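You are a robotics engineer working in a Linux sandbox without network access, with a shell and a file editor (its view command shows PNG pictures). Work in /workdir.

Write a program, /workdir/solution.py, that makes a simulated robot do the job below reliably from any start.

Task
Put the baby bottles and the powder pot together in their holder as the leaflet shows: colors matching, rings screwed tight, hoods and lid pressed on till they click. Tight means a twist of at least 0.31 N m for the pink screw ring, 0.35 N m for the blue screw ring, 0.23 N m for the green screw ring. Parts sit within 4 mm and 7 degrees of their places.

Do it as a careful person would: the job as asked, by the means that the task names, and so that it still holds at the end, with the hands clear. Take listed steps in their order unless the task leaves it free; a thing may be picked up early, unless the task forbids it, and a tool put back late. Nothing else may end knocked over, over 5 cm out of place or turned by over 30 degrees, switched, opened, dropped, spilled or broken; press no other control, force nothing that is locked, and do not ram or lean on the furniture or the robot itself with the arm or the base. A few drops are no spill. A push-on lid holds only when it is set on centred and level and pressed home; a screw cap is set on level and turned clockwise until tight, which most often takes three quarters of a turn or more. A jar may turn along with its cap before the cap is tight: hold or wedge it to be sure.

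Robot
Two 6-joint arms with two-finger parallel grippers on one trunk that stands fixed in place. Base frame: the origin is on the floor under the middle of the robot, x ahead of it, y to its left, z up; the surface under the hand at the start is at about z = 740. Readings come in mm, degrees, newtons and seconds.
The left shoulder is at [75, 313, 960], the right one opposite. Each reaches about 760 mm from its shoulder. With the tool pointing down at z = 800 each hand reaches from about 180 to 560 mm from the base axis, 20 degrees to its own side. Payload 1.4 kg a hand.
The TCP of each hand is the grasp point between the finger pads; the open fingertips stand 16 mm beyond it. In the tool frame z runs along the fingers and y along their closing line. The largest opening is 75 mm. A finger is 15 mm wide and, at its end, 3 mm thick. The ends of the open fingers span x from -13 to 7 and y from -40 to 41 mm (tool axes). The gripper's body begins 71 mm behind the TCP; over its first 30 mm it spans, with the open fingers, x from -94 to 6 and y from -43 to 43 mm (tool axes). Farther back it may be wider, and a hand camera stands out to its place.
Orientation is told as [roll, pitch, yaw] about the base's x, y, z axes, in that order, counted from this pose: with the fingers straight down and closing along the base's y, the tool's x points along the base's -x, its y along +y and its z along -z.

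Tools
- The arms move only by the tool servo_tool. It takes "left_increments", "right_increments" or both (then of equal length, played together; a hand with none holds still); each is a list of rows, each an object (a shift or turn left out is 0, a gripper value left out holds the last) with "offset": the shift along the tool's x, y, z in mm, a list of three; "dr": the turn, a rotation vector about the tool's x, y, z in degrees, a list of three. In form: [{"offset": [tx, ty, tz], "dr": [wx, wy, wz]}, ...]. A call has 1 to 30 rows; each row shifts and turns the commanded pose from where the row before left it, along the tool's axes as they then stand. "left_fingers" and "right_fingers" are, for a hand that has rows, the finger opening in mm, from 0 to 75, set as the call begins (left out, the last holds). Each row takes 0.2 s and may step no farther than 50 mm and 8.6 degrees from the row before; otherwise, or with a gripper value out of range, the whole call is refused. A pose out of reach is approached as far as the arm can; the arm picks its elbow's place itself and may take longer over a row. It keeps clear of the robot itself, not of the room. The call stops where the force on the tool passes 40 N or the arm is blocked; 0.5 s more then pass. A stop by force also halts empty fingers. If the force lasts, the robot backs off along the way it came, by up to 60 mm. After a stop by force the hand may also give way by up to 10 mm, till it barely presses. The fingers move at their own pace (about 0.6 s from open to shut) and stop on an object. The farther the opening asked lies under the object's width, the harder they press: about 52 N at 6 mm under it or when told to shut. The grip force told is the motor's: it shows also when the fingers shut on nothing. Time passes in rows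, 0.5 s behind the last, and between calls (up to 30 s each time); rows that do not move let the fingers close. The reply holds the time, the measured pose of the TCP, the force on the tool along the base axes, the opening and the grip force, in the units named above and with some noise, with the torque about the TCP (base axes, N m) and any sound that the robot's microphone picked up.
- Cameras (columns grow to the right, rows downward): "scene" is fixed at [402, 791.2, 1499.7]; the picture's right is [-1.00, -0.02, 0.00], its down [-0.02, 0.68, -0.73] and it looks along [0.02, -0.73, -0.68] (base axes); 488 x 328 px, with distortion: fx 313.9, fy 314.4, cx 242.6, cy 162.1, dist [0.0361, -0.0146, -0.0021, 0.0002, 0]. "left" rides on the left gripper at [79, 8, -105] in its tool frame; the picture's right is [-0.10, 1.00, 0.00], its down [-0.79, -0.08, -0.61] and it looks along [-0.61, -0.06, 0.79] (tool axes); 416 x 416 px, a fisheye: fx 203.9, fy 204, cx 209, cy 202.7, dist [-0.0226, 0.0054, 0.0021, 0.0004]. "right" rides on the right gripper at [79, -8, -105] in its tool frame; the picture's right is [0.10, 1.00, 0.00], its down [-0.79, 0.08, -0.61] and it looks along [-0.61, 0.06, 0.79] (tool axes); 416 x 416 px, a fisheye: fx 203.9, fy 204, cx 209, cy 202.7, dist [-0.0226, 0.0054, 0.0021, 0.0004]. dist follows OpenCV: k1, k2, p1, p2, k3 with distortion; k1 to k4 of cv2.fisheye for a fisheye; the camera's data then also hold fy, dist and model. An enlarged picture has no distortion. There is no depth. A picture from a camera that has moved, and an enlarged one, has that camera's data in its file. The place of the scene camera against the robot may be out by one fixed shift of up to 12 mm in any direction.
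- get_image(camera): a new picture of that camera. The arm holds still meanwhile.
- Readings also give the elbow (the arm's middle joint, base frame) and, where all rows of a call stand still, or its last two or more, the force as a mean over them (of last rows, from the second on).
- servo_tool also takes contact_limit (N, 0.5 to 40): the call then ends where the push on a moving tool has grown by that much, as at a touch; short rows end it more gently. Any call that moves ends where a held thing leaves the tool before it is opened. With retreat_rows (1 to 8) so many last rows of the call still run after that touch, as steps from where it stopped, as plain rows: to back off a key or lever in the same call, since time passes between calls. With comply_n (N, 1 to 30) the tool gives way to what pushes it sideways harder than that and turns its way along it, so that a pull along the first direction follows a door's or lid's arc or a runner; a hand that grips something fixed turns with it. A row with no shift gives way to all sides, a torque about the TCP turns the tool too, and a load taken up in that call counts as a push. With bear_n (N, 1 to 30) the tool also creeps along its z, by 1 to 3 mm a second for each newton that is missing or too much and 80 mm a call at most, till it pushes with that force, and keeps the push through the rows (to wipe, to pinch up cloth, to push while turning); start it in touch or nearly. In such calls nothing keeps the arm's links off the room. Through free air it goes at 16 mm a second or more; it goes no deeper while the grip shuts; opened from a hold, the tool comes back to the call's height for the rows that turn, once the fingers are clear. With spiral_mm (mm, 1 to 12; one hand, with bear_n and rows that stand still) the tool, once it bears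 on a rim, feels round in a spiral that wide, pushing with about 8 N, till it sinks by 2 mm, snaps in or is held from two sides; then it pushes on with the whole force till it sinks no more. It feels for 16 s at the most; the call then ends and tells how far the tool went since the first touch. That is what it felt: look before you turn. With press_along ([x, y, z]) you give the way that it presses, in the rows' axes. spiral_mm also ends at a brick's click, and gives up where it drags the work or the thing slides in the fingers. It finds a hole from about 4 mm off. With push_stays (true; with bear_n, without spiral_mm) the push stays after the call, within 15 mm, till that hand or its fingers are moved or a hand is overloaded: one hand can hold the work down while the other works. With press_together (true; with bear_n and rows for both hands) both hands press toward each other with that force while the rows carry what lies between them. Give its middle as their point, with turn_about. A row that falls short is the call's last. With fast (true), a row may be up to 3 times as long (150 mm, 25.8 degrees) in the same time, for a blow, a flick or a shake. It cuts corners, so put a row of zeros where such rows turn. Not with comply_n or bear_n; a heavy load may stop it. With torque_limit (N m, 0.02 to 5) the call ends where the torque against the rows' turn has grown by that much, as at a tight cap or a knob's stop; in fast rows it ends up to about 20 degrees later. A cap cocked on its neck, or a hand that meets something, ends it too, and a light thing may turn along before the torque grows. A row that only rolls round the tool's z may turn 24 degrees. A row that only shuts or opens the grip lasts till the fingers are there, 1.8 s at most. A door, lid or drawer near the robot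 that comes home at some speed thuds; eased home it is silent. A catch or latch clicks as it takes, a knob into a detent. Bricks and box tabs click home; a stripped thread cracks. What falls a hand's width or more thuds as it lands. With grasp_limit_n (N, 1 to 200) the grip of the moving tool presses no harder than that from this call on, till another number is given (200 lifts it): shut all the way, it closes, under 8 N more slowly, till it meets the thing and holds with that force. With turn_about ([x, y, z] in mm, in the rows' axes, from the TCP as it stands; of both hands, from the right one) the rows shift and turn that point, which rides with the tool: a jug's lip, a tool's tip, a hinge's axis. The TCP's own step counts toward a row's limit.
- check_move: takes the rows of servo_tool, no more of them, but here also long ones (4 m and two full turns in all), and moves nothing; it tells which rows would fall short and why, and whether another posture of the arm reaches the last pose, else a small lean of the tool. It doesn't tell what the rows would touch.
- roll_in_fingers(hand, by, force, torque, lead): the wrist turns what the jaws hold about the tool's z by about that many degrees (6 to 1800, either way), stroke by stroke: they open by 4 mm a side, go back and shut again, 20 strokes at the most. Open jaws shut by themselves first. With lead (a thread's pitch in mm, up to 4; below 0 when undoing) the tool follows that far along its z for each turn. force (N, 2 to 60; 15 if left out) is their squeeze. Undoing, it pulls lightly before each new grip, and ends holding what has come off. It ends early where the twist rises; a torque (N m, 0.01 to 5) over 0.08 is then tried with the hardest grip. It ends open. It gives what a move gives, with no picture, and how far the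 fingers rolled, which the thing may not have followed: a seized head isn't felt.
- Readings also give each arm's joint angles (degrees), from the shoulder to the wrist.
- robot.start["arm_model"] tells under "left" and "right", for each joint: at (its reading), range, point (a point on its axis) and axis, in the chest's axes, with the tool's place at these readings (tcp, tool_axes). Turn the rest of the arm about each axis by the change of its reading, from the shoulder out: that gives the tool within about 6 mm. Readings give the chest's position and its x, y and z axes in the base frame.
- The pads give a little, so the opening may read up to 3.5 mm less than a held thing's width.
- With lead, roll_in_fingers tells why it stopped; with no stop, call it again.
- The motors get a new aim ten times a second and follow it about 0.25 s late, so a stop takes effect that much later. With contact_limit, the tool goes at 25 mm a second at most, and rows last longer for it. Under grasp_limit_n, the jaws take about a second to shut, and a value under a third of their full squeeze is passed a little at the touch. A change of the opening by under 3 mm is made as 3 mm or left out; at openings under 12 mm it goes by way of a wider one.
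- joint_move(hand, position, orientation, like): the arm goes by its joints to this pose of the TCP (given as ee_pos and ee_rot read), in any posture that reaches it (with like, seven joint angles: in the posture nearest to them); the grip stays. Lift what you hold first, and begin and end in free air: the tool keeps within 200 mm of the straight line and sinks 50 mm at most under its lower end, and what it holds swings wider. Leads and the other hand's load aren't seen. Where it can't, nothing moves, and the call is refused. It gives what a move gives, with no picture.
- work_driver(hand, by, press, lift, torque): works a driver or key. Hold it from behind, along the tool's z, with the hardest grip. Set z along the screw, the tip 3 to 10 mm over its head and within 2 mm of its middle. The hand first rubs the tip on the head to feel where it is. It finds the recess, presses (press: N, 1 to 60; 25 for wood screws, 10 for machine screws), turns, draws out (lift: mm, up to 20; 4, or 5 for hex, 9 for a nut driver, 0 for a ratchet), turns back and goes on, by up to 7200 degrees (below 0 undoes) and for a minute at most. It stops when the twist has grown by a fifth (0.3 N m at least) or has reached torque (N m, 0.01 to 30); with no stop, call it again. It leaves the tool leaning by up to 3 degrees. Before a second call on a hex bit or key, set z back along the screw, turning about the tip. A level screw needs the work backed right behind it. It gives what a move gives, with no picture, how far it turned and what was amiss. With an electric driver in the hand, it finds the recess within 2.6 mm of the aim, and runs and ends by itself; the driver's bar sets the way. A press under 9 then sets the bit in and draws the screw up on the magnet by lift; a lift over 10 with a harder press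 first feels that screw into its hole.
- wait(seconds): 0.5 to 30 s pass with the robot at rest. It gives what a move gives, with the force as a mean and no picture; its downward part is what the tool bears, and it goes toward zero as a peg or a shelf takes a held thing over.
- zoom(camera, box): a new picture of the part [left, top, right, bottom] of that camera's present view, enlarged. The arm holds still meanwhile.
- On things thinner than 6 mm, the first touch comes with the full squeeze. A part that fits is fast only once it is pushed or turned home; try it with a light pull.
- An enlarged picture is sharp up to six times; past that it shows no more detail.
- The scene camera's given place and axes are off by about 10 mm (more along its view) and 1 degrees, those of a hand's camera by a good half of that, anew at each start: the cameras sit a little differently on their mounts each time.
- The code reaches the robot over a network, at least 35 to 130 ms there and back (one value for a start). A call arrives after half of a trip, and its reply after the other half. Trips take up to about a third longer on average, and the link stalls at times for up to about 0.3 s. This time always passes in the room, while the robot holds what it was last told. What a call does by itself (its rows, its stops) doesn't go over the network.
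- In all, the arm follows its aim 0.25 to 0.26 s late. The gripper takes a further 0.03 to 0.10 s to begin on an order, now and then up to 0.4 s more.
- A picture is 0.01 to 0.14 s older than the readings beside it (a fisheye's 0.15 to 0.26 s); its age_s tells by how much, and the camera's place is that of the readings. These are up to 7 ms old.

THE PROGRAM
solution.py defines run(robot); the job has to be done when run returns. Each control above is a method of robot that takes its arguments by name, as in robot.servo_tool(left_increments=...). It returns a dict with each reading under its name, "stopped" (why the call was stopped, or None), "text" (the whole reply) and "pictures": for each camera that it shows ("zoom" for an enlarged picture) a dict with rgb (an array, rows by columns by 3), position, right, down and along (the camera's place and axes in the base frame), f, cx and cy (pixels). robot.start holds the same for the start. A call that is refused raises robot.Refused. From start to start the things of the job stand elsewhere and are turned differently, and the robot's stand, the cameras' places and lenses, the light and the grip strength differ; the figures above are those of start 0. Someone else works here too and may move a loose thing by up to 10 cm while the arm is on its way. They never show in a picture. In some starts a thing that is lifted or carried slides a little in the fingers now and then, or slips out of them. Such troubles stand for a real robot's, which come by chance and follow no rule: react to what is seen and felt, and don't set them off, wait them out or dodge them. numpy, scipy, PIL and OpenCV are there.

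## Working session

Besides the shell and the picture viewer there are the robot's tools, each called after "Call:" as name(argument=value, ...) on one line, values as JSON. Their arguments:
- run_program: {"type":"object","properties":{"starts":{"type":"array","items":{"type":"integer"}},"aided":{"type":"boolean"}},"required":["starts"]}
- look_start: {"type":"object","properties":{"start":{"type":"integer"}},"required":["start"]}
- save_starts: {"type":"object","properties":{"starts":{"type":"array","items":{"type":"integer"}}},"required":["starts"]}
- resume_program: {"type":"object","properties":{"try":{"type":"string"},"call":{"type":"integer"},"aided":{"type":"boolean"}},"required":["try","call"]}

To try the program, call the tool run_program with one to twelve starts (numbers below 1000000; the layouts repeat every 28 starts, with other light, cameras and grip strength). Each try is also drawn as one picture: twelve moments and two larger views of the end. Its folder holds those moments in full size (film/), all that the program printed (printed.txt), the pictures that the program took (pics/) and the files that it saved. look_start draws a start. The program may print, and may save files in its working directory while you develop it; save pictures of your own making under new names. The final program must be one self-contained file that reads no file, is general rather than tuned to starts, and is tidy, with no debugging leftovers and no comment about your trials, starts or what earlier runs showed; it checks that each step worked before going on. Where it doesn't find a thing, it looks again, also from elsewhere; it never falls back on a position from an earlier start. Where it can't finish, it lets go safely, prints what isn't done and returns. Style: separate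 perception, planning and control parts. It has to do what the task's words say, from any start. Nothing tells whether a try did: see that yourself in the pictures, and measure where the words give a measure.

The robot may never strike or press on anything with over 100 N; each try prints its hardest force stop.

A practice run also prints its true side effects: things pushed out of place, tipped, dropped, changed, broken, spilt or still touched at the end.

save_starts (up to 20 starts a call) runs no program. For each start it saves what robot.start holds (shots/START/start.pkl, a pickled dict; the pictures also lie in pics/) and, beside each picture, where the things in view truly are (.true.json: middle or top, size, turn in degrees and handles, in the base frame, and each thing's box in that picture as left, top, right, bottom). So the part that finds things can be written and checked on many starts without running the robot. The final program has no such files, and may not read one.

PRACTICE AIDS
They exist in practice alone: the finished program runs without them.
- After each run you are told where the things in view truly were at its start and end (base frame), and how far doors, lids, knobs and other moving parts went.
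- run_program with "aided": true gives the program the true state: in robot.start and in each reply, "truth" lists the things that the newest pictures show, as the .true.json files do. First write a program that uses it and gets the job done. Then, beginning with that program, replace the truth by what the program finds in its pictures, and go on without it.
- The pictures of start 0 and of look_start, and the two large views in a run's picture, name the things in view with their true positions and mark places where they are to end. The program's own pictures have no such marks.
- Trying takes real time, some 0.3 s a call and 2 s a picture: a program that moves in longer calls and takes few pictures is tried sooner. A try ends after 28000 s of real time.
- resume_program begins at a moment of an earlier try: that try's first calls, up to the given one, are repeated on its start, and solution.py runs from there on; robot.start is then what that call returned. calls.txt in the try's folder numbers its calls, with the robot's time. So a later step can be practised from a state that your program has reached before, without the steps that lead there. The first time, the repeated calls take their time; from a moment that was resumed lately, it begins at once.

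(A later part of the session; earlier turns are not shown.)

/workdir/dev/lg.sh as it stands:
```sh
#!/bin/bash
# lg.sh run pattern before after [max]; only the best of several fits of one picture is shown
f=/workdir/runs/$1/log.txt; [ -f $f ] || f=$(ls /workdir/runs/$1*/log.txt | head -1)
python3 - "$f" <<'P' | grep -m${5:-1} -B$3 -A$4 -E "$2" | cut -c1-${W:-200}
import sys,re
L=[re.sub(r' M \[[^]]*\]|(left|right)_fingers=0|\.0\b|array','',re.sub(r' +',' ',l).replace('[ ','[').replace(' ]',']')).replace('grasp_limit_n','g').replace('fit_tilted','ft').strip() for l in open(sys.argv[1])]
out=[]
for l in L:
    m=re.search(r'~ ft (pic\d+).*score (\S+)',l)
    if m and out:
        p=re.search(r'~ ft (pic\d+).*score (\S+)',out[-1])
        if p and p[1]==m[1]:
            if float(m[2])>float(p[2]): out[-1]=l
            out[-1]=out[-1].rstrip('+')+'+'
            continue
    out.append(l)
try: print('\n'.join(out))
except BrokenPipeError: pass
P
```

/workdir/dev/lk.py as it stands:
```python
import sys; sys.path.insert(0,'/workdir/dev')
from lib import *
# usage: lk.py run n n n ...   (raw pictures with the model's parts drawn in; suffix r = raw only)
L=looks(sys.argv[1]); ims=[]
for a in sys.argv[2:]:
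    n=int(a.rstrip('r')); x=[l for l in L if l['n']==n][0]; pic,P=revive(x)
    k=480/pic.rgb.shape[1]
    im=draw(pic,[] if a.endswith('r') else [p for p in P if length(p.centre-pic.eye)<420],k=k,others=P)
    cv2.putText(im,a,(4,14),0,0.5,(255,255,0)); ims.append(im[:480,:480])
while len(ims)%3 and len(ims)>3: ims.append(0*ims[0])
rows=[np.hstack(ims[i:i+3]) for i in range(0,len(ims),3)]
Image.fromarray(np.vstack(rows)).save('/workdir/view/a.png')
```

```bash
cd /workdir; cat exp/z_log.py exp/zz.py; cat dev/build.sh
```

```text
# ---------------------------------------------------------------- development log
import pickle, time as _time, functools, traceback, os, copy
np.set_printoptions(precision=1, suppress=True, linewidth=220)
_LOG = open('log.txt', 'w'); _PICS = open('looks.pkl', 'wb'); _S = dict(calls=0, job=None, depth=0, pics=0, truth=None)
def log(*a):
    j = _S['job']; t = j.body.reply['time'] if j else 0
    print('%6.1f #%d' % (t, _S['calls']), '  ' * _S['depth'], *a, file=_LOG, flush=True)
def _lean(T): return int(round(np.degrees(np.arcsin(-T[2, 0]))))
def _fmt(v):
    if isinstance(v, Part): return '%s@%s/%.0f' % (v.name, v.centre.round(1), angle_between(v.axis, Z))
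    if isinstance(v, Arm): return v.hand[0].upper()
    if isinstance(v, Carry): return 'Carry(%s %s%s lean %d -> %s %s lean %d cost %.1f)' % (v.hand, _fmt(v.part), '' if v.handling is HANDLING[v.part.kind] else ' SPARE', _lean(v.part.frame @ v.grasp), 'seat' if v.goal.well else 'rest', v.goal.centre.round(), _lean(v.end), v.cost)
    if isinstance(v, np.ndarray) and v.shape == (4, 4): return 'T%s yaw %d lean %d' % (v[:3, 3].round(1), heading(-v[:3, 0]), _lean(v))
    if isinstance(v, np.ndarray): return str(v.round(1)) if v.size < 7 else 'arr%s' % (v.shape,)
    if isinstance(v, (tuple, list)): return '(' + ', '.join(_fmt(x) for x in v[:5]) + ')'
    if isinstance(v, float): return '%.2f' % v
    if isinstance(v, Picture): return 'pic%d' % getattr(v, 'number', -1)
    if isinstance(v, Fit): return 'Fit q%.2f s%.2f' % (v.quality, v.share)
    if isinstance(v, Sighting): return 'Sight %.2f %s' % (v.score, _fmt(v.part))
    return str(v)[:60]
def _wrap(cls, name, after=None):
    f = getattr(cls, name)
    @functools.wraps(f)
    def g(self, *a, **k):
        log(name, *[_fmt(x) for x in a]); _S['depth'] += 1
        try: r = f(self, *a, **k)
        except Mishap as e: log('MISHAP', e); raise
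        finally: _S['depth'] -= 1
        extra = after(self, *a) if after else ''
        if r is not None or extra: log(' ', name, '->', _fmt(r), extra or '')
        return r
    setattr(cls, name, g)
def _true(point, n=1):
    T = _S['truth'] or []
    T = sorted(T, key=lambda t: length(np.array(t['centre']) - point))[:n]
    return ' '.join('[%s %s yaw %s tilt %s z%s]' % (t['name'], t['centre'], t['yaw'], t['tilt'], t['foot_top_z']) for t in T)
_call = Body.call
_JL = open('joints.txt', 'w')
def _logged_call(self, control, ways=None, **k):
    r = _call(self, control, ways, **k); _S['calls'] += 1
    if r.get('truth'): _S['truth'] = r['truth']
    if control == 'servo_tool':
        special = {x: (v if isinstance(v, bool) else np.round(v, 2)) for x, v in k.items() if not x.endswith(('increments','along'))}
        for h in SIDE:
            if h + '_increments' in k and (r['stopped'] or r.get('heard') or set(special) - {'left_fingers', 'right_fingers'}):
                a = self.arms[h]
                log('.', h[0], len(k[h + '_increments']), ' '.join('%s=%s' % x for x in special.items()), _fmt(a.tool), 'F', r.get(h + '_mean force', r[h + '_ft_force']), 'M', r[h + '_ft_torque'], 'w', a.opening, 'gf', r[h + '_grasp_force'], r.get('heard') or '', (r['stopped'] or '')[:70],
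                    {x: v for x, v in r.items() if not x.startswith(('left', 'right', 'chest', 'stop')) and x not in ('stopped', 'text', 'time', 'truth', 'pictures', 'heard')} or '')
    return r
Body.call = _logged_call
_pinit = Picture.__init__
def _logged_picture(self, data, arm):
    _pinit(self, data, arm); j = _S['job']; self.number = _S['pics']; _S['pics'] += 1
    d = dict(data); d['rgb'] = cv2.imencode('.png', data['rgb'])[1]
    parts = [(p.kind, p.colour, p.pose, j.parts.index(p.well) if p.well else None) for p in j.parts] if j else []
    pickle.dump(dict(n=self.number, data=d, hand=arm.hand, q=arm.q, slack=arm.slack, w=arm.opening, model=dict(arm.model.__dict__), parts=parts, truth=_S['truth'], held=j.parts.index(j.hold.part) if j and j.hold else None), _PICS); _PICS.flush()
Picture.__init__ = _logged_picture
def _wrapf(name, show):
    f = globals()[name]
    def g(*a, **k):
        r = f(*a, **k); s = show(r, *a)
        if s: log('~', name, s)
        return r
    globals()[name] = g
_wrapf('fit_tilted', lambda r, pic, part, *a: '%s %s d%s score %.2f %s' % (_fmt(pic), _fmt(r[0]), (r[0].centre - part.centre).round(1), r[1], _true(r[0].centre)))
_wrapf('overlap', lambda r, pic, part, *a: part.well is not None and not pic.lens.fisheye and _S['job'].hold is not None and '%s %.2f' % (part.kind, r))
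_wrapf('judge', lambda r, pic, part, *a: not pic.lens.fisheye and '%s %s d%s %s' % (_fmt(pic), _fmt(r), (r.part.centre - part.centre).round(1), _true(r.part.centre)))
_wrapf('fit_parts', lambda r, pic, parts, *a: not pic.lens.fisheye and (len(parts) > 1 or parts[0].kind == 'well' or np.array_equal(a[1], (10, 10, 2.0)) or np.array_equal(a[1], (4, 4, 2.0))) and _S['job'] and _S['job'].planner and '%s %s %s d%s' % (_fmt(pic), [p.kind for p in parts], _fmt(r), (apply(r.motion, parts[-1].centre) - parts[-1].centre).round(1)))
_review = review
def review(picture, parts, carried):
    before = [p.centre for p in parts]; _review(picture, parts, carried)
    moved = ['%s %s' % (p.name, (p.centre - b).round()) for p, b in zip(parts, before) if length(p.centre - b) > 9]
    if moved: log('~ review', _fmt(picture), 'moved', moved)
for _n in ('take_stock', 'look_round', 'take', 'relay', 'seat', 'sight_seat', 'press', 'tighten', 'screw_down', 'steady', 'twist', 'press_home', 'let_go', 'lower_on', 'inspect', 'put_away', 'put_aside', 'put_down_here'):
    _wrap(Job, _n)
_wrap(Job, 'look_at_held', lambda j, arm: 'inside %s axis %s' % (j.hold.inside[:3, 3].round(1), (100 * j.hold.inside[:3, 2]).round()))
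_lo = Job.is_down
def _lower(self, arm, seat):
    r = _lo(self, arm, seat); log('  is_down', r); log('  lowered', ((arm.tool @ self.hold.inside)[:3, 3] - seat).round(1)); return r
Job.is_down = _lower
_so = Job.slide_on
def _slide_on(self, arm, seat):
    def tr():
        T = self.body.call('get_image', camera=arm.hand).get('truth') if AIDED else None
        if not T: return ''
        c = (arm.tool @ self.hold.inside)[:3, 3]; near = lambda k: min([t for t in T if k in t['name']], key=lambda t: length(flat(np.array(t['centre']) - c)), default=None)
        t, v = near('teat'), near('vent')
        ax = unit(flat(arm.tool[:3, 0])); R = np.array([ax, np.cross(Z, ax)])
        return '?' if t is None or v is None else 'd%s tilt %d/%d z%d' % ((R @ (np.array(t['centre']) - v['centre'])).round().astype(int), t['tilt'], v['tilt'], t['foot_top_z'][0])
    w = arm.opening; a = tr(); log('before', a); z = (arm.tool @ self.hold.inside)[2, 3] - seat[2] + 7; r = _so(self, arm, seat); log('SLIDE', r, 'z %.1f %.1f' % (z, (arm.tool @ self.hold.inside)[2, 3] - seat[2] + 7), 'lean', _lean(arm.tool), 'q3 %.0f' % arm.q[2], 'w', w, arm.opening, 'gf', arm.reading('grasp_force'), '|', a, '|', tr()); return r
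Job.slide_on = _slide_on
_ror = Job.rest_on_rim
def _rest_on_rim(arm, place, depth):
    z0 = arm.tool[2, 3]; r = _ror(arm, place, depth); log('REST asked %.1f went %.1f datum %+.1f F' % (depth, z0 - arm.tool[2, 3], (r - place)[2, 3]), arm.reading('ft_force'), 'foot z %.1f' % r[2, 3]); return r
Job.rest_on_rim = staticmethod(_rest_on_rim)
_ls = Job.look_at_seat
def _look_at_seat(self, arm, well, seat):
    n = _S['pics']; r = _ls(self, arm, well, seat); log('GATE pic%d' % n, self.hold.part.kind, 'prior', seat.round(2).tolist(), 'd', (r - seat).round(1)); return r
Job.look_at_seat = _look_at_seat
_ex = Body.exert
def _exert(self, efforts):
    r = _ex(self, efforts)
    for h, e in efforts.items():
        a = self.arms[h]; log('. push', h[0], '%.0f' % length(e[1]), _fmt(a.tool), 'F', a.reading('ft_force'), 'w', a.opening, self.reply.get('heard') or '', r or '')
    return r
Body.exert = _exert
_ds = Job.descend
def _descend(self, arm, tool, height):
    c = _S['calls']
    try: _ds(self, arm, tool, height)
    finally: log('DESC', (arm.tool - tool)[:3, 3].round(1), 'q3 %.0f' % arm.q[2], 'droop', arm.droop.round(1), 'calls', _S['calls'] - c, 'grace', self.planner.grace)
Job.descend = _descend
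_mv = Body.move
def _move(self, routes, *a, **k):
    r = _mv(self, routes, *a, **k)
    if r == FELL_SHORT: log('SHORT', {h: (self.arms[h].q - routes[h][-1]).round(1) for h in routes}, {h: self.arms[h].q for h in routes})
    return r
Body.move = _move
_centre = Arm.centre
def _logged_centre(self, point, target, within):
    a = (target - apply(self.tool, point)).round(1); c = _S['calls']; _centre(self, point, target, within)
    log('centre', a, '->', (target - apply(self.tool, point)).round(1), _S['calls'] - c)
Arm.centre = _logged_centre
_step = Job.step
def _logged_step(self):
    state = {k: v for k, v in self.__dict__.items() if k not in ('body', 'arms')}
    arms = {h: {k: v for k, v in a.__dict__.items() if k != 'body'} for h, a in self.arms.items()}
    def plain(o):
        return o
    if not os.path.exists('room.pkl'): pickle.dump(self.planner.room.__dict__, open('room.pkl', 'wb'))
    P = self.parts
    pickle.dump(dict(parts=[(p.kind, p.colour, p.pose, P.index(p.well) if p.well else None, p in self.fast, self.hops[p]) for p in P], front=self.planner.front,
                     failures=dict(self.failures), surveys=self.surveys, unsure=self.unsure, holder_set=self.holder_set,
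                     arms={h: dict(model=dict(a.model.__dict__), lens=dict(a.lens.__dict__), q=a.q, slack=a.slack, droop=a.droop, trail=a.trail) for h, a in self.arms.items()}),
                open('state_%d.pkl' % _S['calls'], 'wb'))
    log('=== step, cpu %.0f' % _time.process_time())
    if STOP_AT and STOP_AT(self): return False
    return _step(self)
Job.step = _logged_step
STOP_AT = lambda job: sum(job.failures.values()) > 7; RESUME = None; AIDED = True
def _resumed(robot, folder, call):
    st = pickle.load(open(f'{folder}/state_{call}.pkl', 'rb')); first = robot.start
    start = pickle.load(open('/workdir/shots/0/start.pkl', 'rb'))
    robot.start = dict(robot.wait(seconds=0.5), pictures=start['pictures']); job = Job(robot); _S['calls'] = call + 1
    for h, a in job.arms.items():
        d = st['arms'][h]; a.model.__dict__.update(d['model']); a.lens.__dict__.update(d['lens']); a.slack, a.droop, a.trail = d['slack'], d['droop'], d['trail']
    job.parts[:] = [Part(*p[:3]) for p in st['parts']]
    for p, (_, _, _, w, fast, hops) in zip(job.parts, st['parts']):
        p.well = None if w is None else job.parts[w]; job.hops[p] = hops
        if fast: job.fast.add(p)
    room = Room.__new__(Room); room.__dict__ = pickle.load(open(f'{folder}/room.pkl', 'rb'))
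    job.planner = Planner({h: a.model for h, a in job.arms.items()}, room, job.parts); job.planner.front = st['front']
    job.surveys, job.unsure, job.holder_set = st['surveys'], st['unsure'], st['holder_set']
    job.take_stock = lambda: None
    return job
def run(robot):
    job = _resumed(robot, *RESUME) if RESUME else Job(robot); _S['job'] = job
    try: job.assemble()
    except Mishap as mishap: print(f"Stopping: {mishap}")
    except Exception: traceback.print_exc(file=_LOG); _LOG.flush(); print(traceback.format_exc()[-900:])
    job.report(); print('time %.0f calls %d cpu %.0f' % (job.body.reply['time'], _S['calls'], _time.process_time()))
import sys as _sys, builtins as _b
def print(*a, **k):
    e = _sys.exc_info()[1]
    if e is not None and not isinstance(e, Mishap) and 'file' not in k: _b.print('UNEXPECTED', traceback.format_exc()[-1500:], file=_LOG, flush=True); _b.print('UNEXPECTED', end=' ')
    _b.print(*a, **k)

_play = Body.play
def _logged_play(self, steps, ways=None, **o):
    before = {h: (self.arms[h].q.copy(), self.arms[h].aim if self.arms[h].command is not None else np.full(6, np.nan), self.arms[h].slack.copy()) for h in steps}
    r = _play(self, steps, ways, **o); who = _sys._getframe(1).f_code.co_name
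    for h in steps:
        a = self.arms[h]; aim = a.aim if a.command is not None else np.full(6, np.nan)
        _b.print(_S['calls'], h, who, len(steps[h]), int(a.effort is IDLE), *np.round(np.r_[before[h][0], before[h][1], before[h][2], a.q, aim, a.way, a.droop, a.trail], 3), file=_JL, flush=True)
    return r
Body.play = _logged_play

def yaws(job, arm, tag, colour):
    T=job.body.call('get_image',camera='scene').get('truth')
    if not T: return
    d={t['name']:t for t in T}
    r,b=d.get(colour+' screw ring'),d.get(colour+' baby bottle')
    s = 'TRUE %s' % tag
    if r and b: s+=' ring %s tilt %s/%s yaw %s/%s rel %s' % (r['centre'],r['tilt'],b['tilt'],r['yaw'],b['yaw'],(b['yaw']-r['yaw'])%360)
    else: s+=' '+str(list(d))[:200]
    log(s)
_tw = Job.twist
def _twist(self, arm, helper):
    c=self.hold.part.colour; first=inverse(helper.tool) @ arm.tool; axis=self.hold.inside[:3,2]
    if AIDED: yaws(self, arm, 'before', c)
    ax=self.hold.part.axis; t0=arm.tool
    def line(*a, **k):
        r = Arm.line(arm, *a, **k)
        log('TW rel %.1f torque %.2f helper %.2f push %.1f moved' % (-turn_vector((inverse(first) @ inverse(helper.tool) @ arm.tool)[:3, :3]) @ axis, arm.reading("ft_torque") @ ax, helper.reading("ft_torque") @ ax, arm.reading("ft_force") @ ax), (arm.tool-t0)[:3,3].round(), helper.opening, r)
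        return r
    arm.line = line
    try: r = _tw(self, arm, helper)
    finally: del arm.line
    if AIDED: yaws(self, arm, 'after', c)
    return r
Job.twist = _twist

_sc = Job.screw
def _screw(self, arm, stroke):
    def move(*a, **k):
        r = Arm.move(arm, *a, **k); log('SCREW end', (arm.tool-stroke[-1])[:3,3].round(1), turn_vector(stroke[-1][:3,:3].T@arm.tool[:3,:3]).round(1), 'F', arm.reading('ft_force'), 'M', arm.reading('ft_torque'), arm.opening, r); return r
    arm.move = move
    try: _sc(self, arm, stroke)
    finally: del arm.move
Job.screw = _screw
#!/bin/bash
# usage: build.sh [extra files]
cd /workdir; cat src/[a-y]_*.py "$@" > solution.py; python3 -c "import ast;ast.parse(open('solution.py').read())" && wc -l solution.py
```

```bash
cd /workdir; grep -n "def grounded" -A14 src/*.py; cat src/g_closeup.py; grep -n "def gripper_balls" -B32 -A22 src/b_models.py
```

```text
src/g_closeup.py:23:def grounded(part):
src/g_closeup.py-24-    """The part's pose, put on the table if it is seen in it or barely over it."""
src/g_closeup.py-25-    gap = part.skin[:, 2].min() - TABLE
src/g_closeup.py-26-    return shifted(part.pose, -gap * Z) if gap < 4 else part.pose
src/g_closeup.py-27-
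src/g_closeup.py-28-
src/g_closeup.py-29-def shift_all(parts, motion):
src/g_closeup.py-30-    for part in parts:
src/g_closeup.py-31-        part.pose = pose(apply(motion, part.foot), turn(turn_vector(motion[:3, :3] @ part.pose[:3, :3])))
src/g_closeup.py-32-
src/g_closeup.py-33-
src/g_closeup.py-34-def level_part(motion, point):
src/g_closeup.py-35-    """What a motion does within the table's plane, at a point."""
src/g_closeup.py-36-    return shifted(turned(pose(), about(2, heading(motion[:3, 0])), point), flat(apply(motion, point) - point))
src/g_closeup.py-37-


# =============================================================================
# Perception: close looks and things that have moved
# =============================================================================

# The radius and the height of a ring on each kind of part that shows its colour from above.
RIMS = {"well": (30, 26), "bottle": (26, 80), "pot": (22, 55), "vent": (13, 90), "teat": (9, 16), "ring": (21, 19),
        "feeder": (21, 120), "hood": (22, 40), "lid": (22, 12)}


def framing(lens, camera, parts, margin, floor):
    """The square of a camera's view that holds what of the parts lies over a height, with a margin in mm."""
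    points = np.vstack([part.skin for part in parts])
    points = apply(inverse(camera), points[points[:, 2] > floor])
    pixels = lens.project(points)
    low, high = pixels.min(0), pixels.max(0)
    half = np.clip(max(high - low) / 2 + margin * lens.focal[0] / length(points.mean(0)), 35, 130)
    middle = np.clip((low + high) / 2, half, lens.size - half)
    return np.round(np.r_[middle - half, middle + half]).astype(int).tolist()


def grounded(part):
    """The part's pose, put on the table if it is seen in it or barely over it."""
    gap = part.skin[:, 2].min() - TABLE
    return shifted(part.pose, -gap * Z) if gap < 4 else part.pose


def shift_all(parts, motion):
    for part in parts:
        part.pose = pose(apply(motion, part.foot), turn(turn_vector(motion[:3, :3] @ part.pose[:3, :3])))


def level_part(motion, point):
    """What a motion does within the table's plane, at a point."""
    return shifted(turned(pose(), about(2, heading(motion[:3, 0])), point), flat(apply(motion, point) - point))


def fit_tilted(picture, part, others, search, spread, tilt, axes=np.eye(3), pivot=None):
    """The part as it is fitted with the given freedom, and the score of that."""
    for _ in range(3 if part.kind == "vent" else 1):   # seen end on, a vent shows its tilt only faintly
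        fit = fit_parts(picture, [part], search, spread, tilt, others, axes, pivot)
        part = part.at(fit.motion @ part.pose)
    return part, float(np.sqrt(fit.quality * overlap(picture, part, others)))


def fit_loose(picture, part, others):
    """The sighting of a part on the table, which may be nearer or farther than was thought."""
    best = first = judge(picture, part, 12.0, others, 2.0)
    for share in (0.0, -0.06, -0.12, 0.06):
        if best.score < 0.8:
            guess = first.part.at(shifted(first.part.pose, share * (part.centre - picture.eye)))
            sighting = judge(picture, guess, 12.0, others, 8.0)
            best = sighting if sighting.score > max(best.score, first.score + 0.08) else best
    return best


def fit_held(picture, part, others):
    """The part as it truly sits between the fingers, where it may have slid, swung and been squashed."""
    axes, pivot = picture.tool[:3, :3], apply(picture.tool, 8.0 * Z)
    across = axes[:, 1] @ part.pose[:3, :3]
    soft = 0.6 * part.shape.soft < picture.opening < part.shape.soft - 0.8
    give = 1 - (picture.opening + 0.8) / part.shape.soft if soft else 0.0
    squash = pose(rotation=np.eye(3) - give * np.outer(across, across))

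    def fitted(angle, search, spread, swing):
        guess = part.at(turned(part.pose, turn(angle * axes[:, 1]), pivot) @ squash)
        found, score = fit_tilted(picture, guess, others, search, spread, swing, axes, pivot)
        return part.at(found.pose @ np.linalg.inv(squash)), score

    vent, teat = part.kind == "vent", part.kind == "teat"
    best = fitted(0, 6.0, (3, 1, 2), 12.0 if vent else (0.7, 0.7 if teat else 3, 0.7))
    for angle in (0, -12, 12, -26, 26):
        if best[1] < 0.6:
            found, score = fitted(angle, 16.0, (10, 1, 10), 12.0 if vent else (2, 6, 2))
            best = max(best, (found, score - 0.15), key=lambda option: option[1])
    return best


def fit_seated(picture, part, others):
    """The part as it sits on its stack, maybe askew, and the score of that."""
    best = fit_tilted(picture, part, others, 9.0, (6, 6, 4), (3, 3, 0))
    for angle in range(0, 360, 60):
        if best[1] < 0.55:
            guess = part.at(shifted(turned(part.pose, turn(22 * direction(angle)), part.foot), 6 * Z))
            found, score = fit_tilted(picture, guess, others, 14.0, (10, 10, 5), (9, 9, 0))
            best = max(best, (found, score - 0.08), key=lambda option: option[1])
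    return best


def rim_search(picture, parts, middle):
    """The motion that best lays the parts' rims on their colours, within a hand's width of where they were."""
    cell = 4.0
    line, radii = cell * np.arange(-70, 71), cell * np.hypot(*np.indices((21, 21)) - 10)
    moves = np.array(box(line[42:-42], line[42:-42], np.arange(-60.0, 61.0, 3.0)))
    scores = 0.0
    for part in parts:
        (radius, height), offset = RIMS[part.kind], part.foot - middle
        pixels = picture.pixels(middle + np.reshape(box(line, line, [offset[2] + height]), (len(line), -1, 3)))
        rim = (np.abs(radii - radius) < 2.6).astype(np.float32)
        match = cv2.filter2D(sample(picture.paint(part), pixels) * picture.lens.covers(pixels), -1, rim / rim.sum())
        places = moves + length(flat(offset)) * direction(heading(offset) + moves[:, 2])
        cells = np.round(places[:, :2] / cell).astype(int) + 70
        scores = scores + match[cells[:, 0], cells[:, 1]]
    move = moves[scores.argmax()]
    return shifted(turned(pose(), about(2, move[2]), middle), flat(move))


def follow_holder(picture, fixed, others):
    """Moves the wells and what is in them to where the picture shows them."""
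    middle = np.mean([part.foot for part in fixed if part.kind == "well"], 0)

    def fitted(motion):
        fit = fit_parts(picture, [part.at(motion @ part.pose) for part in fixed], 9.0, (15, 15, 2), (0, 0, 4), others)
        return fit.quality, level_part(fit.motion @ motion, middle)

    shown = sum(outline(picture, part, others + [p for p in fixed if p is not part]).share
                for part in fixed if length(part.foot - picture.eye) < 430 and picture.sees(part.centre, -20))
    if shown > 1.5:
        best = fitted(pose())
        if best[0] < 0.45:
            quality, motion = fitted(rim_search(picture, fixed, middle))
            best = (quality, motion) if quality > best[0] + 0.08 else best
        if best[0] > 0.3:
            shift_all(fixed, best[1])


def follow_part(picture, part, others):
    """Moves a loose part to where the picture shows it."""
    if (length(part.centre - picture.eye) > 430 or not picture.sees(part.centre, 15)
            or outline(picture, part, others).share < 0.7):
        return
    best = judge(picture, part, 8.0, others, 2.0)
    if best.score < 0.45:
        near = [s for s in detect(picture, [(part.kind, part.colour)], others, True)
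                if length(s.part.centre - part.centre) < 150 and s.score > max(0.55, best.score + 0.2)]
        best = max([best] + near, key=lambda sighting: sighting.score)
    found = best.part
    gap, sight = found.skin[:, 2].min() - TABLE, found.centre - picture.eye
    vague = length(sight) > 230 and part.kind != "vent"   # its size in the picture hardly tells its distance
    place = shifted(found.pose, -gap / sight[2] * sight) if vague and 4 < gap < 25 else grounded(found)
    if best.score > 0.55 and length(part.at(place).centre - part.centre) > 5:
        part.pose = place


def review(picture, parts, carried):
    """Brings the places of the parts that are not carried up to date with a wide picture."""
    fixed = [part for part in parts if not part.loose and part not in carried]
    if fixed:
        follow_holder(picture, fixed, [p for p in parts if p not in fixed])
    for part in parts:
        if part.loose and part not in carried:
            follow_part(picture, part, [p for p in parts if p is not part])
221-                [(7.5, 0.5, 13), (7.5, 2, 13)],
222-                [(7.5, 2.5, 11), (7.7, 3.5, 4), (7.4, 5, -3), (7.4, 6.7, -13), (8.3, 12, -28), (8.2, 18.3, -43)])
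223-FINGER_PIECES = (box([-8, 8], [-0.3, 3], [14]) + box([-30, 8], [-0.3, 7.2], [-13]),
224-                 box([-30, 8], [0, 7.2], [-13]) + box([-96, 9], [1, 28], [-58, -72]) + box([-96], [1, 12], [-46]))
225-PALM = (Block(box([-96, 10], [-48, 48], [-103, -62])), Block(box([-75, -12], [-32, 32], [-230, -100])))
226-FINGERTIP = 15.0
227-WIDEST = 75.0
228-
229-
230-def finger_points(points, opening):
231-    """Points of one finger as they lie on both fingers at an opening."""
232-    shifted_out = np.asarray(points, float) + opening / 2 * Y
233-    return np.vstack([shifted_out, shifted_out * [1, -1, 1]])
234-
235-
236-def gripper_blocks(opening):
237-    pieces = [half for piece in FINGER_PIECES for half in np.split(finger_points(piece, opening), 2)]
238-    return [Block(piece) for piece in pieces] + list(PALM)
239-
240-
241-# Sections of a finger as (z, lowest x, thickness).
242-FINGER_SECTIONS = ((FINGERTIP, -7, 2.5), (7, -12, 3), (-2, -19, 5), (-11, -28, 6.5), (-20, -36, 9), (-30, -45, 12),
243-                   (-35, -62, 14), (-40, -79, 17), (-46, -96, 20), (-58, -96, 28))
244-
245-
246-def body_distance(points):
247-    """About how far points lie from the robot's mast, from its deck and from the bases of its arms."""
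248-    x, y, z = np.moveaxis(points, -1, 0)
249-    deck, base = np.stack([x - 176, z - 854]), np.stack([np.hypot(x - 60, np.abs(y) - 300) - 72, z - 1000])
250-    return np.min([x - 110] + [np.hypot(*np.maximum(d, 0)) + np.minimum(d.max(0), 0) for d in (deck, base)], 0)
251-
252-
253:def gripper_balls(hand, opening):
254-    """Middles (tool axes) and radii of balls that together stand for the fingers, palm, wrist and camera."""
255-    finger = [(x, y, z) for z, low, thickness in FINGER_SECTIONS
256-              for x in np.linspace(low, 8, int((8 - low) / 13) + 2) for y in (0, thickness)]
257-    palm = box(np.linspace(-86, 0, 6), np.linspace(-38, 38, 5), [-72, -93])
258-    wrist = box([-44], [0], [-125, -166, -200])
259-    camera = [(x, 8 * SIDE[hand], -126) for x in (15, 35, 55)] + [(82, 8 * SIDE[hand], -122)]
260-    radii = 2 * len(finger) * [0] + len(palm) * [11] + len(wrist) * [38] + [14, 14, 14, 18]
261-    return np.vstack([finger_points(finger, opening), palm, wrist, camera]), np.array(radii, float)
```

```bash
cd /workdir; grep -n "blue ring" runs/061_start123/log.txt | cut -c1-200 | head -20; W=200 dev/lg.sh 061_start123 "take R Carry.right blue ring" 0 16 2 2>/dev/null
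```

```text
705:1127.9 #666  take R Carry(right blue ring@[ 781.1 -263.2  755. ]/0 SPARE lean 55 -> rest [ 520. -368.  755.] lean 55 cost 5.5)
706:1135.4 #669    ~ review pic179 moved ['blue ring [12. -6.  7.]']
707:1135.4 #670    ~ judge pic180 Sight 0.90 blue ring@[ 791.4 -269.2  763.6]/0 d[-2.   0.2  1.2] [blue screw ring [781.0, -265.0, 751.0] yaw 176.0 tilt 0 z[740.0, 761.0]]
710:1135.4 #670  take R Carry(right blue ring@[ 791.4 -269.2  763.6]/0 SPARE lean 58 -> rest [ 520. -368.  755.] lean 58 cost 6.9)
711:1140.7 #674    ~ judge pic182 Sight 0.92 blue ring@[ 793.8 -271.3  765. ]/0 d[ 2.4 -2.1  1.4] [blue screw ring [781.0, -265.0, 751.0] yaw 176.0 tilt 0 z[740.0, 761.0]]
717:1158.4 #683  take R Carry(right blue ring@[ 793.8 -271.3  765. ]/0 SPARE lean 60 -> rest [ 520. -368.  755.] lean 60 cost 6.8)
718:1170.8 #686    ~ review pic183 moved ['blue ring [21.  8. -3.]']
719:1170.8 #687    ~ judge pic184 Sight 0.92 blue ring@[ 813.3 -263.2  763.5]/0 d[-1.9  0.3  1.1] [blue screw ring [805.0, -260.0, 751.0] yaw 165.0 tilt 0 z[740.0, 761.0]]
1127.9 #666 take R Carry(right blue ring@[781.1 -263.2 755.]/0 SPARE lean 55 -> rest [520. -368. 755.] lean 55 cost 5.5)
1135.4 #669 ~ review pic179 moved ['blue ring [12. -6. 7.]']
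1135.4 #670 ~ judge pic180 Sight 0.90 blue ring@[791.4 -269.2 763.6]/0 d[-2. 0.2 1.2] [blue screw ring [781, -265, 751] yaw 176 tilt 0 z[740, 761]]
1135.4 #670 take -> False
1135.4 #670 === step, cpu 157
1135.4 #670 take R Carry(right blue ring@[791.4 -269.2 763.6]/0 SPARE lean 58 -> rest [520. -368. 755.] lean 58 cost 6.9)
1140.7 #674 ~ judge pic182 Sight 0.92 blue ring@[793.8 -271.3 765.]/0 d[2.4 -2.1 1.4] [blue screw ring [781, -265, 751] yaw 176 tilt 0 z[740, 761]]
1149.2 #679 DESC [-0.8 0.5 2.3] q3 25 droop [-0. 0.4 -0.8 0.7 -0. 0.1] calls 5 grace 0
1153.6 #680 . r 6 g=25  T[780.4 -273.3 774.5] yaw 9 lean 56 F [-0.08, 0.14, 0.71] w 0 gf 43.9
1156.7 #682 MISHAP the fingers did not get hold of it
1156.7 #682 let_go
1158.4 #683 === step, cpu 160
1158.4 #683 take R Carry(right blue ring@[793.8 -271.3 765.]/0 SPARE lean 60 -> rest [520. -368. 755.] lean 60 cost 6.8)
1170.8 #686 ~ review pic183 moved ['blue ring [21. 8. -3.]']
1170.8 #687 ~ judge pic184 Sight 0.92 blue ring@[813.3 -263.2 763.5]/0 d[-1.9 0.3 1.1] [blue screw ring [805, -260, 751] yaw 165 tilt 0 z[740, 761]]
1170.8 #687 take -> False
1170.8 #687 === step, cpu 171
1170.8 #687 let_go
1175.8 #689 === step, cpu 173
1175.8 #689 let_go
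1180.6 #691 === step, cpu 176
1180.6 #691 let_go
```

```bash
cd /workdir; sed -n 1,222p src/b_models.py
```

```text
# =============================================================================
# Models of the parts and of the gripper
# =============================================================================

def box(xs, ys, zs):
    return list(itertools.product(xs, ys, zs))


def along(corners, spacing):
    """Points about evenly spread along a polyline, with its direction at each."""
    corners = np.asarray(corners, float)
    points, tangents = [], []
    for a, b in zip(corners, corners[1:]):
        count = max(1, int(round(length(b - a) / spacing)))
        points.append(a + np.outer((np.arange(count) + 0.5) / count, b - a))
        tangents.append(np.tile(unit(b - a), (count, 1)))
    return np.vstack(points), np.vstack(tangents)


class Shape:
    """A body of revolution. Its profile runs (radius, height) from the bottom, round the outside.

    painted lists the profile's segments that bear the part's colour (all, if left out), faint those on which it
    only shows from close by. The largest patch of that colour has its middle at the height mark and shows an area
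    of about patch mm2; vivid tells how saturated it looks. bulk is the profile of what else must not be touched.
    soft is the width at which a part is gripped that gives in the fingers.
    """
    HALO = 50
    SWELL = 1.012   # colours bleed, so that a part looks a little wider than it is

    def __init__(self, profile, patch, mark, painted=None, faint=(), centre=None, bulk=(), vivid=1.0, soft=0.0):
        self.profile = np.array(profile, float) * [self.SWELL, 1.0]
        self.start, self.end = self.profile[:-1], self.profile[1:]
        step = unit(self.end - self.start)
        self.normal = np.c_[step[:, 1], -step[:, 0]]
        count = len(self.start)
        self.painted = np.isin(np.arange(count), range(count) if painted is None else painted)
        self.faint = np.isin(np.arange(count), faint)
        self.radius, self.height = self.profile.max(0)
        self.middle, self.span = self.height / 2 * Z, np.hypot(self.radius, self.height / 2)
        self.patch, self.mark, self.vivid, self.soft = patch, mark * Z, vivid, soft
        self.centre = (self.height / 2 if centre is None else centre) * Z
        rim = np.vstack([along(line, 0.5)[0] for line in (profile, bulk) if len(line)])
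        widths = np.full(int(self.height) + 2 * self.HALO, -1.0)
        np.maximum.at(widths, np.round(rim[:, 1]).astype(int) + self.HALO, rim[:, 0])
        self.reach = widths.max()
        self.distances = ndimage.distance_transform_edt(np.arange(self.reach + self.HALO) > widths[:, None] + 0.5)
        levels = np.flatnonzero(widths >= 0)
        levels = np.unique(np.r_[levels[::15], levels[-1], np.flatnonzero(widths == self.reach)[[0, -1]]])
        self.skin = np.vstack([widths[z] * direction(np.arange(0, 360, 30)) + (z - self.HALO) * Z for z in levels])

    def distance(self, points):
        """About how far points in the shape's own frame lie from it."""
        z, r = points[..., 2] + self.HALO + 0.5, np.hypot(points[..., 0], points[..., 1]) + 0.5
        near_z, near_r = np.clip(z, 0, len(self.distances) - 1), np.minimum(r, self.distances.shape[1] - 1)
        return self.distances[near_z.astype(int), near_r.astype(int)] + np.maximum(np.abs(z - near_z), r - near_r)

    def hit(self, eye, rays):
        """For each ray from the eye: its multiple at the first hit (inf if none) and the segment."""
        (r0, z0), (r1, z1) = self.start.T, self.end.T
        level = z0 == z1
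        slope = (r1 - r0) / np.where(level, 1.0, z1 - z0)
        rise = np.where(np.abs(rays[:, 2:]) < 1e-9, 1e-9, rays[:, 2:])
        at_eye = r0 + slope * (eye[2] - z0)
        a = np.sum(rays[:, :2] ** 2, 1)[:, None] - (slope * rise) ** 2
        b = (rays[:, :2] @ eye[:2])[:, None] - slope * rise * at_eye
        c = eye[:2] @ eye[:2] - at_eye ** 2
        root = np.sqrt(np.where(b * b - a * c >= 0, b * b - a * c, np.nan))
        a = np.where(np.abs(a) < 1e-12, 1e-12, a)
        t = np.stack([(-b - root) / a, (-b + root) / a])
        z = eye[2] + t * rise
        t = np.where((t > 0) & ((z - z0) * (z - z1) <= 0), t, np.inf).min(0)
        plane = (z0 - eye[2]) / rise
        r = np.hypot(eye[0] + plane * rays[:, :1], eye[1] + plane * rays[:, 1:2])
        t = np.where(level, np.where((plane > 0) & ((r - r0) * (r - r1) <= 0), plane, np.inf), t)
        return t.min(1), t.argmin(1)

    def edges(self, eye, spacing):
        """Points and tangents of the rims and outlines that may show from the eye."""
        points, tangents = [], []
        for i in range(1, len(self.start)):
            r, z = self.profile[i]
            before, after = self.normal[i - 1], self.normal[i]
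            ring = direction(np.linspace(0, 360, int(np.clip(6.3 * r / spacing, 8, 90)), endpoint=False))
            rim = r * ring + z * Z
            sight = eye - rim
            faces = [n[0] * np.sum(ring * sight, 1) + n[1] * sight[:, 2] > 0 for n in (before, after)]
            marked = before @ after < 0.75 or self.painted[i - 1] != self.painted[i]
            shows = (faces[0] != faces[1]) | (faces[0] & marked)
            points.append(rim[shows])
            tangents.append(np.cross(Z, ring[shows]))
        for a, b, n in zip(self.start, self.end, self.normal):
            if n[0] < 0.05:
                continue
            cosine = (n[0] * a[0] + n[1] * (a[1] - eye[2])) / (n[0] * max(length(eye[:2]), 1e-6))
            count = int(min(length(b - a) / spacing, 30))
            if abs(cosine) < 1 and count:
                r, z = (a + np.outer((np.arange(count) + 0.5) / count, b - a)).T
                for sign in (-1, 1):
                    out = direction(heading(eye) + sign * np.degrees(np.arccos(cosine)))
                    points.append(np.outer(r, out) + np.outer(z, Z))
                    tangents.append(np.tile(unit((b - a)[0] * out + (b - a)[1] * Z), (count, 1)))
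        return np.vstack(points), np.vstack(tangents)


# A feeder is a bottle with its vent, teat and ring on, once the ring is screwed down.
SHAPES = {
    "bottle": Shape([(0, 0), (24.4, 0), (25.9, 1.5), (25.9, 11.5), (26.1, 18.5), (26, 70.2), (26.1, 81.7),
                     (26, 85.5), (17.9, 98), (17.9, 112), (15.9, 112), (15.9, 98), (0, 98)],
                    560, 76, painted=[3, 5], centre=80, bulk=[(26, 0), (26, 92)], vivid=0.6),
    "pot": Shape([(0, 0), (24.5, 0), (26, 1.5), (26, 52), (21.8, 52), (21.8, 61), (18.6, 61), (18.6, 52),
                  (0, 52)], 3200, 32, centre=50),
    "vent": Shape([(0, 0), (2.5, 0.6), (3.9, 3.3), (3.9, 79.3), (11.1, 79.3), (14.1, 85), (17, 85), (17, 90),
                   (8.55, 90), (8.55, 98.2), (7.2, 100.2), (0, 100.2)], 1050, 72, centre=87.5),
    "teat": Shape([(0, 0), (17.5, 0), (17.5, 2.5), (13.4, 2.5), (13.4, 12), (12.4, 15.7), (10, 19.5), (7, 23),
                   (5.5, 27), (5.1, 28.5), (5.6, 31.5), (3.5, 36), (0, 36)],
                  700, 11, painted=range(3, 12), faint=range(3), centre=8, soft=27.1),
    "ring": Shape([(19, 0), (26, 0), (26, 13.3), (21.9, 13.3), (21.9, 21.5), (14.3, 21.5), (14.3, 13.3),
                   (19, 13.3), (19, 0)], 1900, 11, centre=15),
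    "feeder": Shape([(0, 0), (24.4, 0), (25.9, 1.5), (25.9, 11.5), (26.1, 18.5), (26, 70.2), (26.1, 81.7), (26, 85.5),
                     (17.9, 98), (17.9, 101.3), (26, 101.3), (26, 114.6), (21.9, 114.6), (21.9, 122.8), (13.4, 122.8),
                     (13.4, 129), (10, 136.5), (5.5, 144), (5.6, 148.5), (3.5, 153), (0, 153)],
                    1500, 112, painted=[3, 5, 9, 10, 11, 12, 13], centre=108, bulk=[(26, 0), (26, 110)], vivid=0.7),
    "hood": Shape([(0, 0), (26, 0), (25.4, 41), (23, 43), (12, 44.5), (0, 45)], 3000, 23, centre=30, soft=51.4),
    "lid": Shape([(0, 0), (26, 0), (26, 11), (25, 12), (0, 12)], 2200, 6),
    "well": Shape([(27.2, 0), (32, 0), (32, 26), (30, 26), (27.2, 23.5), (27.2, 0)], 2200, 13, centre=20,
                  bulk=[(50, -8), (50, 0)]),
}
PLATE = 8.0
TEAT_RIM = 4.2   # how far over a teat's foot the fingertips come to rest on its rim
WELL_PITCH = 80.0
WELL_ORDER = ("pink", "blue", "green", "yellow")
WELL_OFFSETS = WELL_PITCH * (np.arange(4) - 1.5)
BOTTLE_COLOURS = WELL_ORDER[:3]
# The leaflet's order, and how high over its well's floor each part ends.
SEATS = {"pot": 0.0, "bottle": 0.0, "vent": 27.0, "teat": 117.0, "feeder": 0.0, "ring": 101.3, "lid": 52.0,
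         "hood": 114.6}
STEPS = list(SEATS)
STACKS = {**dict.fromkeys(BOTTLE_COLOURS, ("bottle", "vent", "teat", "ring", "hood")), "yellow": ("pot", "lid")}
OWN_COLOURS = {"pot": "cream", "vent": "teal", "teat": "amber"}


def kit(stacks):
    """The kind and colour of each part that the stacks are made of."""
    return [(kind, OWN_COLOURS.get(kind, colour)) for colour, kinds in stacks.items() for kind in ("well", *kinds)]


KIT = kit(STACKS)


@dataclass(eq=False)
class Part:
    """A thing of the set. Its pose's z runs along its axis; well is the one that it sits in, once it does."""
    kind: str
    colour: str
    pose: np.ndarray
    well: "Part" = None

    @property
    def shape(self):
        return SHAPES[self.kind]

    @property
    def foot(self):
        return self.pose[:3, 3]

    @property
    def centre(self):
        return apply(self.pose, self.shape.centre)

    @property
    def axis(self):
        return self.pose[:3, 2]

    @property
    def skin(self):
        return apply(self.pose, self.shape.skin)

    @property
    def name(self):
        return f"{self.colour} {self.kind}"

    @property
    def loose(self):
        return self.kind != "well" and self.well is None

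    @property
    def frame(self):
        """The pose with its y level, and upright if it nearly is. A well keeps its x along the holder."""
        if self.axis[2] > 0.97:
            return pose(self.centre - self.shape.centre, about(2, heading(self.pose[:3, 0]) * (self.kind == "well")))
        return pose(self.foot, about(2, heading(self.axis)) @ about(1, angle_between(self.axis, Z)))

    def at(self, place, fixed=False):
        """A copy at another pose; a fixed one doesn't count as loose."""
        return Part(self.kind, self.colour, place, self.well or (self if fixed else None))

    def seated(self, well):
        return Part(self.kind, self.colour, pose(well.foot + SEATS[self.kind] * Z), well)


class Block:
    """A convex body, given by its corners."""

    def __init__(self, corners):
        self.middle = np.mean(corners, 0)
        self.span = length(corners - self.middle).max()
        self.planes = np.unique(ConvexHull(corners).equations.round(6), axis=0)

    def hit(self, eye, rays):
        toward = rays @ self.planes[:, :3].T
        t = -(self.planes[:, :3] @ eye + self.planes[:, 3]) / np.where(np.abs(toward) < 1e-9, 1e-9, toward)
        enter, leave = np.where(toward < 0, t, -np.inf).max(1), np.where(toward >= 0, t, np.inf).min(1)
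        return np.where((enter < leave) & (enter > 0), enter, np.inf), np.zeros(len(rays), int)


# One finger in tool axes, with y counted outward from its pad. The edges are those that its camera sees.
FINGER_EDGES = ([(-45.3, 1.9, -30), (-35.1, 1.2, -19), (-25, 0.5, -8), (-17.8, 0, 0), (-13.4, 0, 5), (-7.9, 0, 12)],
                [(7.5, 0.5, 13), (7.5, 2, 13)],
                [(7.5, 2.5, 11), (7.7, 3.5, 4), (7.4, 5, -3), (7.4, 6.7, -13), (8.3, 12, -28), (8.2, 18.3, -43)])
```

```bash
cd /workdir/dev; OMP_NUM_THREADS=1 python3 lk.py 062_start123 26 30 31 2>&1 | tail -3
```

```text
(no output)
```

View /workdir/view/a.png

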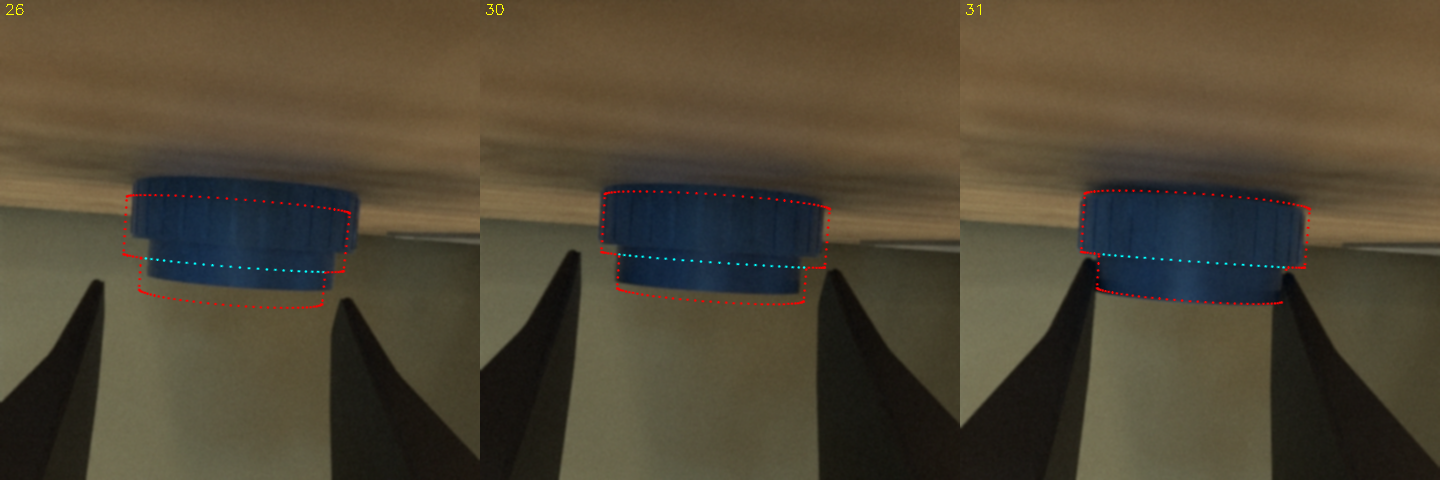

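```bash
cd /workdir; for r in runs/059* runs/060* runs/061*; do echo "== $r: $(grep -v '^$' $r/printed.txt | cut -c1-90 | tr '\n' '|' | cut -c1-700)"; done
```

```text
== runs/059_start78: holder: it slipped out of the fingers|blue hood: there is no room to put it down|All parts are in their places, tight and clicked.|
== runs/060_start82: cream pot: the left arm was stopped|All parts are in their places, tight and clicked.|time 1651 calls 950 cpu 190|
== runs/060_start84: All parts are in their places, tight and clicked.|time 1549 calls 927 cpu 159|
== runs/060_start85: yellow lid: it does not go into its place|All parts are in their places, tight and clicked.|time 1738 calls 958 cpu 151|
== runs/060_start86: pink bottle: it slipped out of the fingers|amber teat: it slipped out of the fingers|amber teat: there is no way to take it|amber teat: there is no way to take it|amber teat: there is no way to take it|amber teat: there is no way to take it|amber teat: there is no way to take it|amber teat: there is no way to take it|Not done: blue ring, blue hood, amber teat|time 1425 calls 843 cpu 207|
== runs/060_start90: All parts are in their places, tight and clicked.|time 1555 calls 859 cpu 153|
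== runs/060_start92: All parts are in their places, tight and clicked.|time 1576 calls 882 cpu 170|
== runs/060_start95: cream pot: the hand does not get to it|amber teat: the fingers did not get hold of it|blue ring: there is no way to take it|blue ring: there is no way to take it|blue ring: there is no way to take it|blue ring: there is no way to take it|blue ring: there is no way to take it|Not done: green hood, pink hood, yellow lid, blue hood, blue ring|time 1228 calls 724 cpu 202|
== runs/060_start99: amber teat: the hand does not get to it|amber teat: the hand does not get to it|All parts are in their places, tight and clicked.|time 1556 calls 908 cpu 163|
== runs/061_start101: cream pot: it slipped out of the fingers|All parts are in their places, tight and clicked.|time 1722 calls 991 cpu 164|
== runs/061_start102: cream pot: it is not where it was seen before|cream pot: it does not sit right|All parts are in their places, tight and clicked.|time 1719 calls 997 cpu 161|
== runs/061_start114: teal vent: the fingers did not get hold of it|All parts are in their places, tight and clicked.|time 1581 calls 921 cpu 181|
== runs/061_start123: blue ring: the fingers did not get hold of it|blue ring: there is no way to take it|blue ring: there is no way to take it|blue ring: there is no way to take it|blue ring: there is no way to take it|Not done: blue hood, blue ring|time 1351 calls 790 cpu 189|
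== runs/061_start93: All parts are in their places, tight and clicked.|time 1463 calls 857 cpu 143|
== runs/061_start94: All parts are in their places, tight and clicked.|time 1517 calls 907 cpu 149|
== runs/061_start97: All parts are in their places, tight and clicked.|time 1378 calls 817 cpu 118|
== runs/061_start98: pink bottle: the left arm was stopped|All parts are in their places, tight and clicked.|time 1615 calls 944 cpu 176|
```

```bash
cd /workdir; grep -h "DESC" runs/060*/log.txt runs/061*/log.txt | awk '{for(i=1;i<=NF;i++) if($i=="q3") q=$(i+1); for(i=1;i<=NF;i++) if($i=="calls") c=$(i+1); b=int(q/10)*10; n[b]++; s[b]+=c} END{for(b in n) print b, n[b], s[b]/n[b]}' | sort -n; grep -h "take [LR] Carry" runs/060*/log.txt runs/061*/log.txt | grep SPARE | cut -c1-170
```

```text
20 3 3.33333
30 10 2.8
40 55 3.78182
50 64 3.42188
60 36 3
70 52 2.59615
80 52 2.40385
90 54 2.33333
100 51 2.15686
110 35 2.28571
120 20 2.3
130 14 2.07143
140 3 2.33333
150 3 2
 506.2 #305  take R Carry(right teal vent@[ 670.6 -398.9  757.2]/81 SPARE lean 14 -> rest [ 477. -302.  757.] lean 11 cost 4.7)
1189.2 #710  take R Carry(right blue ring@[ 780.7 -264.2  755. ]/0 SPARE lean 55 -> rest [ 476. -214.  755.] lean 55 cost 5.4)
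1196.9 #714  take R Carry(right blue ring@[ 795.7 -268.6  761.6]/0 SPARE lean 58 -> rest [ 476. -214.  755.] lean 58 cost 9.2)
 497.7 #291  take R Carry(right teal vent@[ 675.6 -397.3  757.2]/80 SPARE lean 13 -> rest [ 499. -301.  757.] lean 11 cost 4.9)
1127.9 #666  take R Carry(right blue ring@[ 781.1 -263.2  755. ]/0 SPARE lean 55 -> rest [ 520. -368.  755.] lean 55 cost 5.5)
1135.4 #670  take R Carry(right blue ring@[ 791.4 -269.2  763.6]/0 SPARE lean 58 -> rest [ 520. -368.  755.] lean 58 cost 6.9)
1158.4 #683  take R Carry(right blue ring@[ 793.8 -271.3  765. ]/0 SPARE lean 60 -> rest [ 520. -368.  755.] lean 60 cost 6.8)
 404.3 #252  take R Carry(right teal vent@[ 674.6 -116.6  757.1]/82 SPARE lean -1 -> rest [ 456. -236.  757.] lean 6 cost 6.3)
 577.8 #342  take R Carry(right teal vent@[ 673.9 -313.4  757.1]/80 SPARE lean 2 -> rest [ 484. -215.  757.] lean -6 cost 5.3)
```

```bash
cd /workdir; for f in runs/0[3-6]*/printed.txt; do if grep -q "slipped" $f; then echo "$(dirname $f | cut -c6-): $(grep -E 'slipped|All parts|Not done' $f | cut -c1-70 | tr '\n' '|')"; fi; done; ls -d runs/0[3-6]* | wc -l
```

```text
037_start8: pink bottle: it slipped out of the fingers|Not done: pink hood, yellow lid, green hood, blue ring, green ring, bl|
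038_start20: it slipped out of the fingers|Not done: yellow lid, green hood, pink hood, blue ring, green ring, te|
045_start4: pink feeder: it slipped out of the fingers|All parts are in their places, tight and clicked.|
049_start7: blue bottle: it slipped out of the fingers|green bottle: it slipped out of the fingers|pink bottle: it slipped out of the fingers|Not done: green hood, yellow lid, pink ring, pink hood, blue hood, blu|
052_start3: cream pot: it slipped out of the fingers|All parts are in their places, tight and clicked.|
054_start33: holder: it slipped out of the fingers|amber teat: it slipped out of the fingers|All parts are in their places, tight and clicked.|
054_start40: blue bottle: it slipped out of the fingers|Not done: amber teat (not found), green hood, green ring|
056_start43: blue bottle: it slipped out of the fingers|Not done: yellow lid, pink hood, green hood, blue ring, blue hood, gre|
056_start67: cream pot: it slipped out of the fingers|green bottle: it slipped out of the fingers|amber teat: it slipped out of the fingers|Not done: amber teat (not found), blue hood, blue ring|
057_start44: amber teat: it slipped out of the fingers|amber teat: it slipped out of the fingers|
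057_start68: amber teat: it slipped out of the fingers|
059_start78: holder: it slipped out of the fingers|All parts are in their places, tight and clicked.|
060_start86: pink bottle: it slipped out of the fingers|amber teat: it slipped out of the fingers|Not done: blue ring, blue hood, amber teat|
061_start101: cream pot: it slipped out of the fingers|All parts are in their places, tight and clicked.|
87
```

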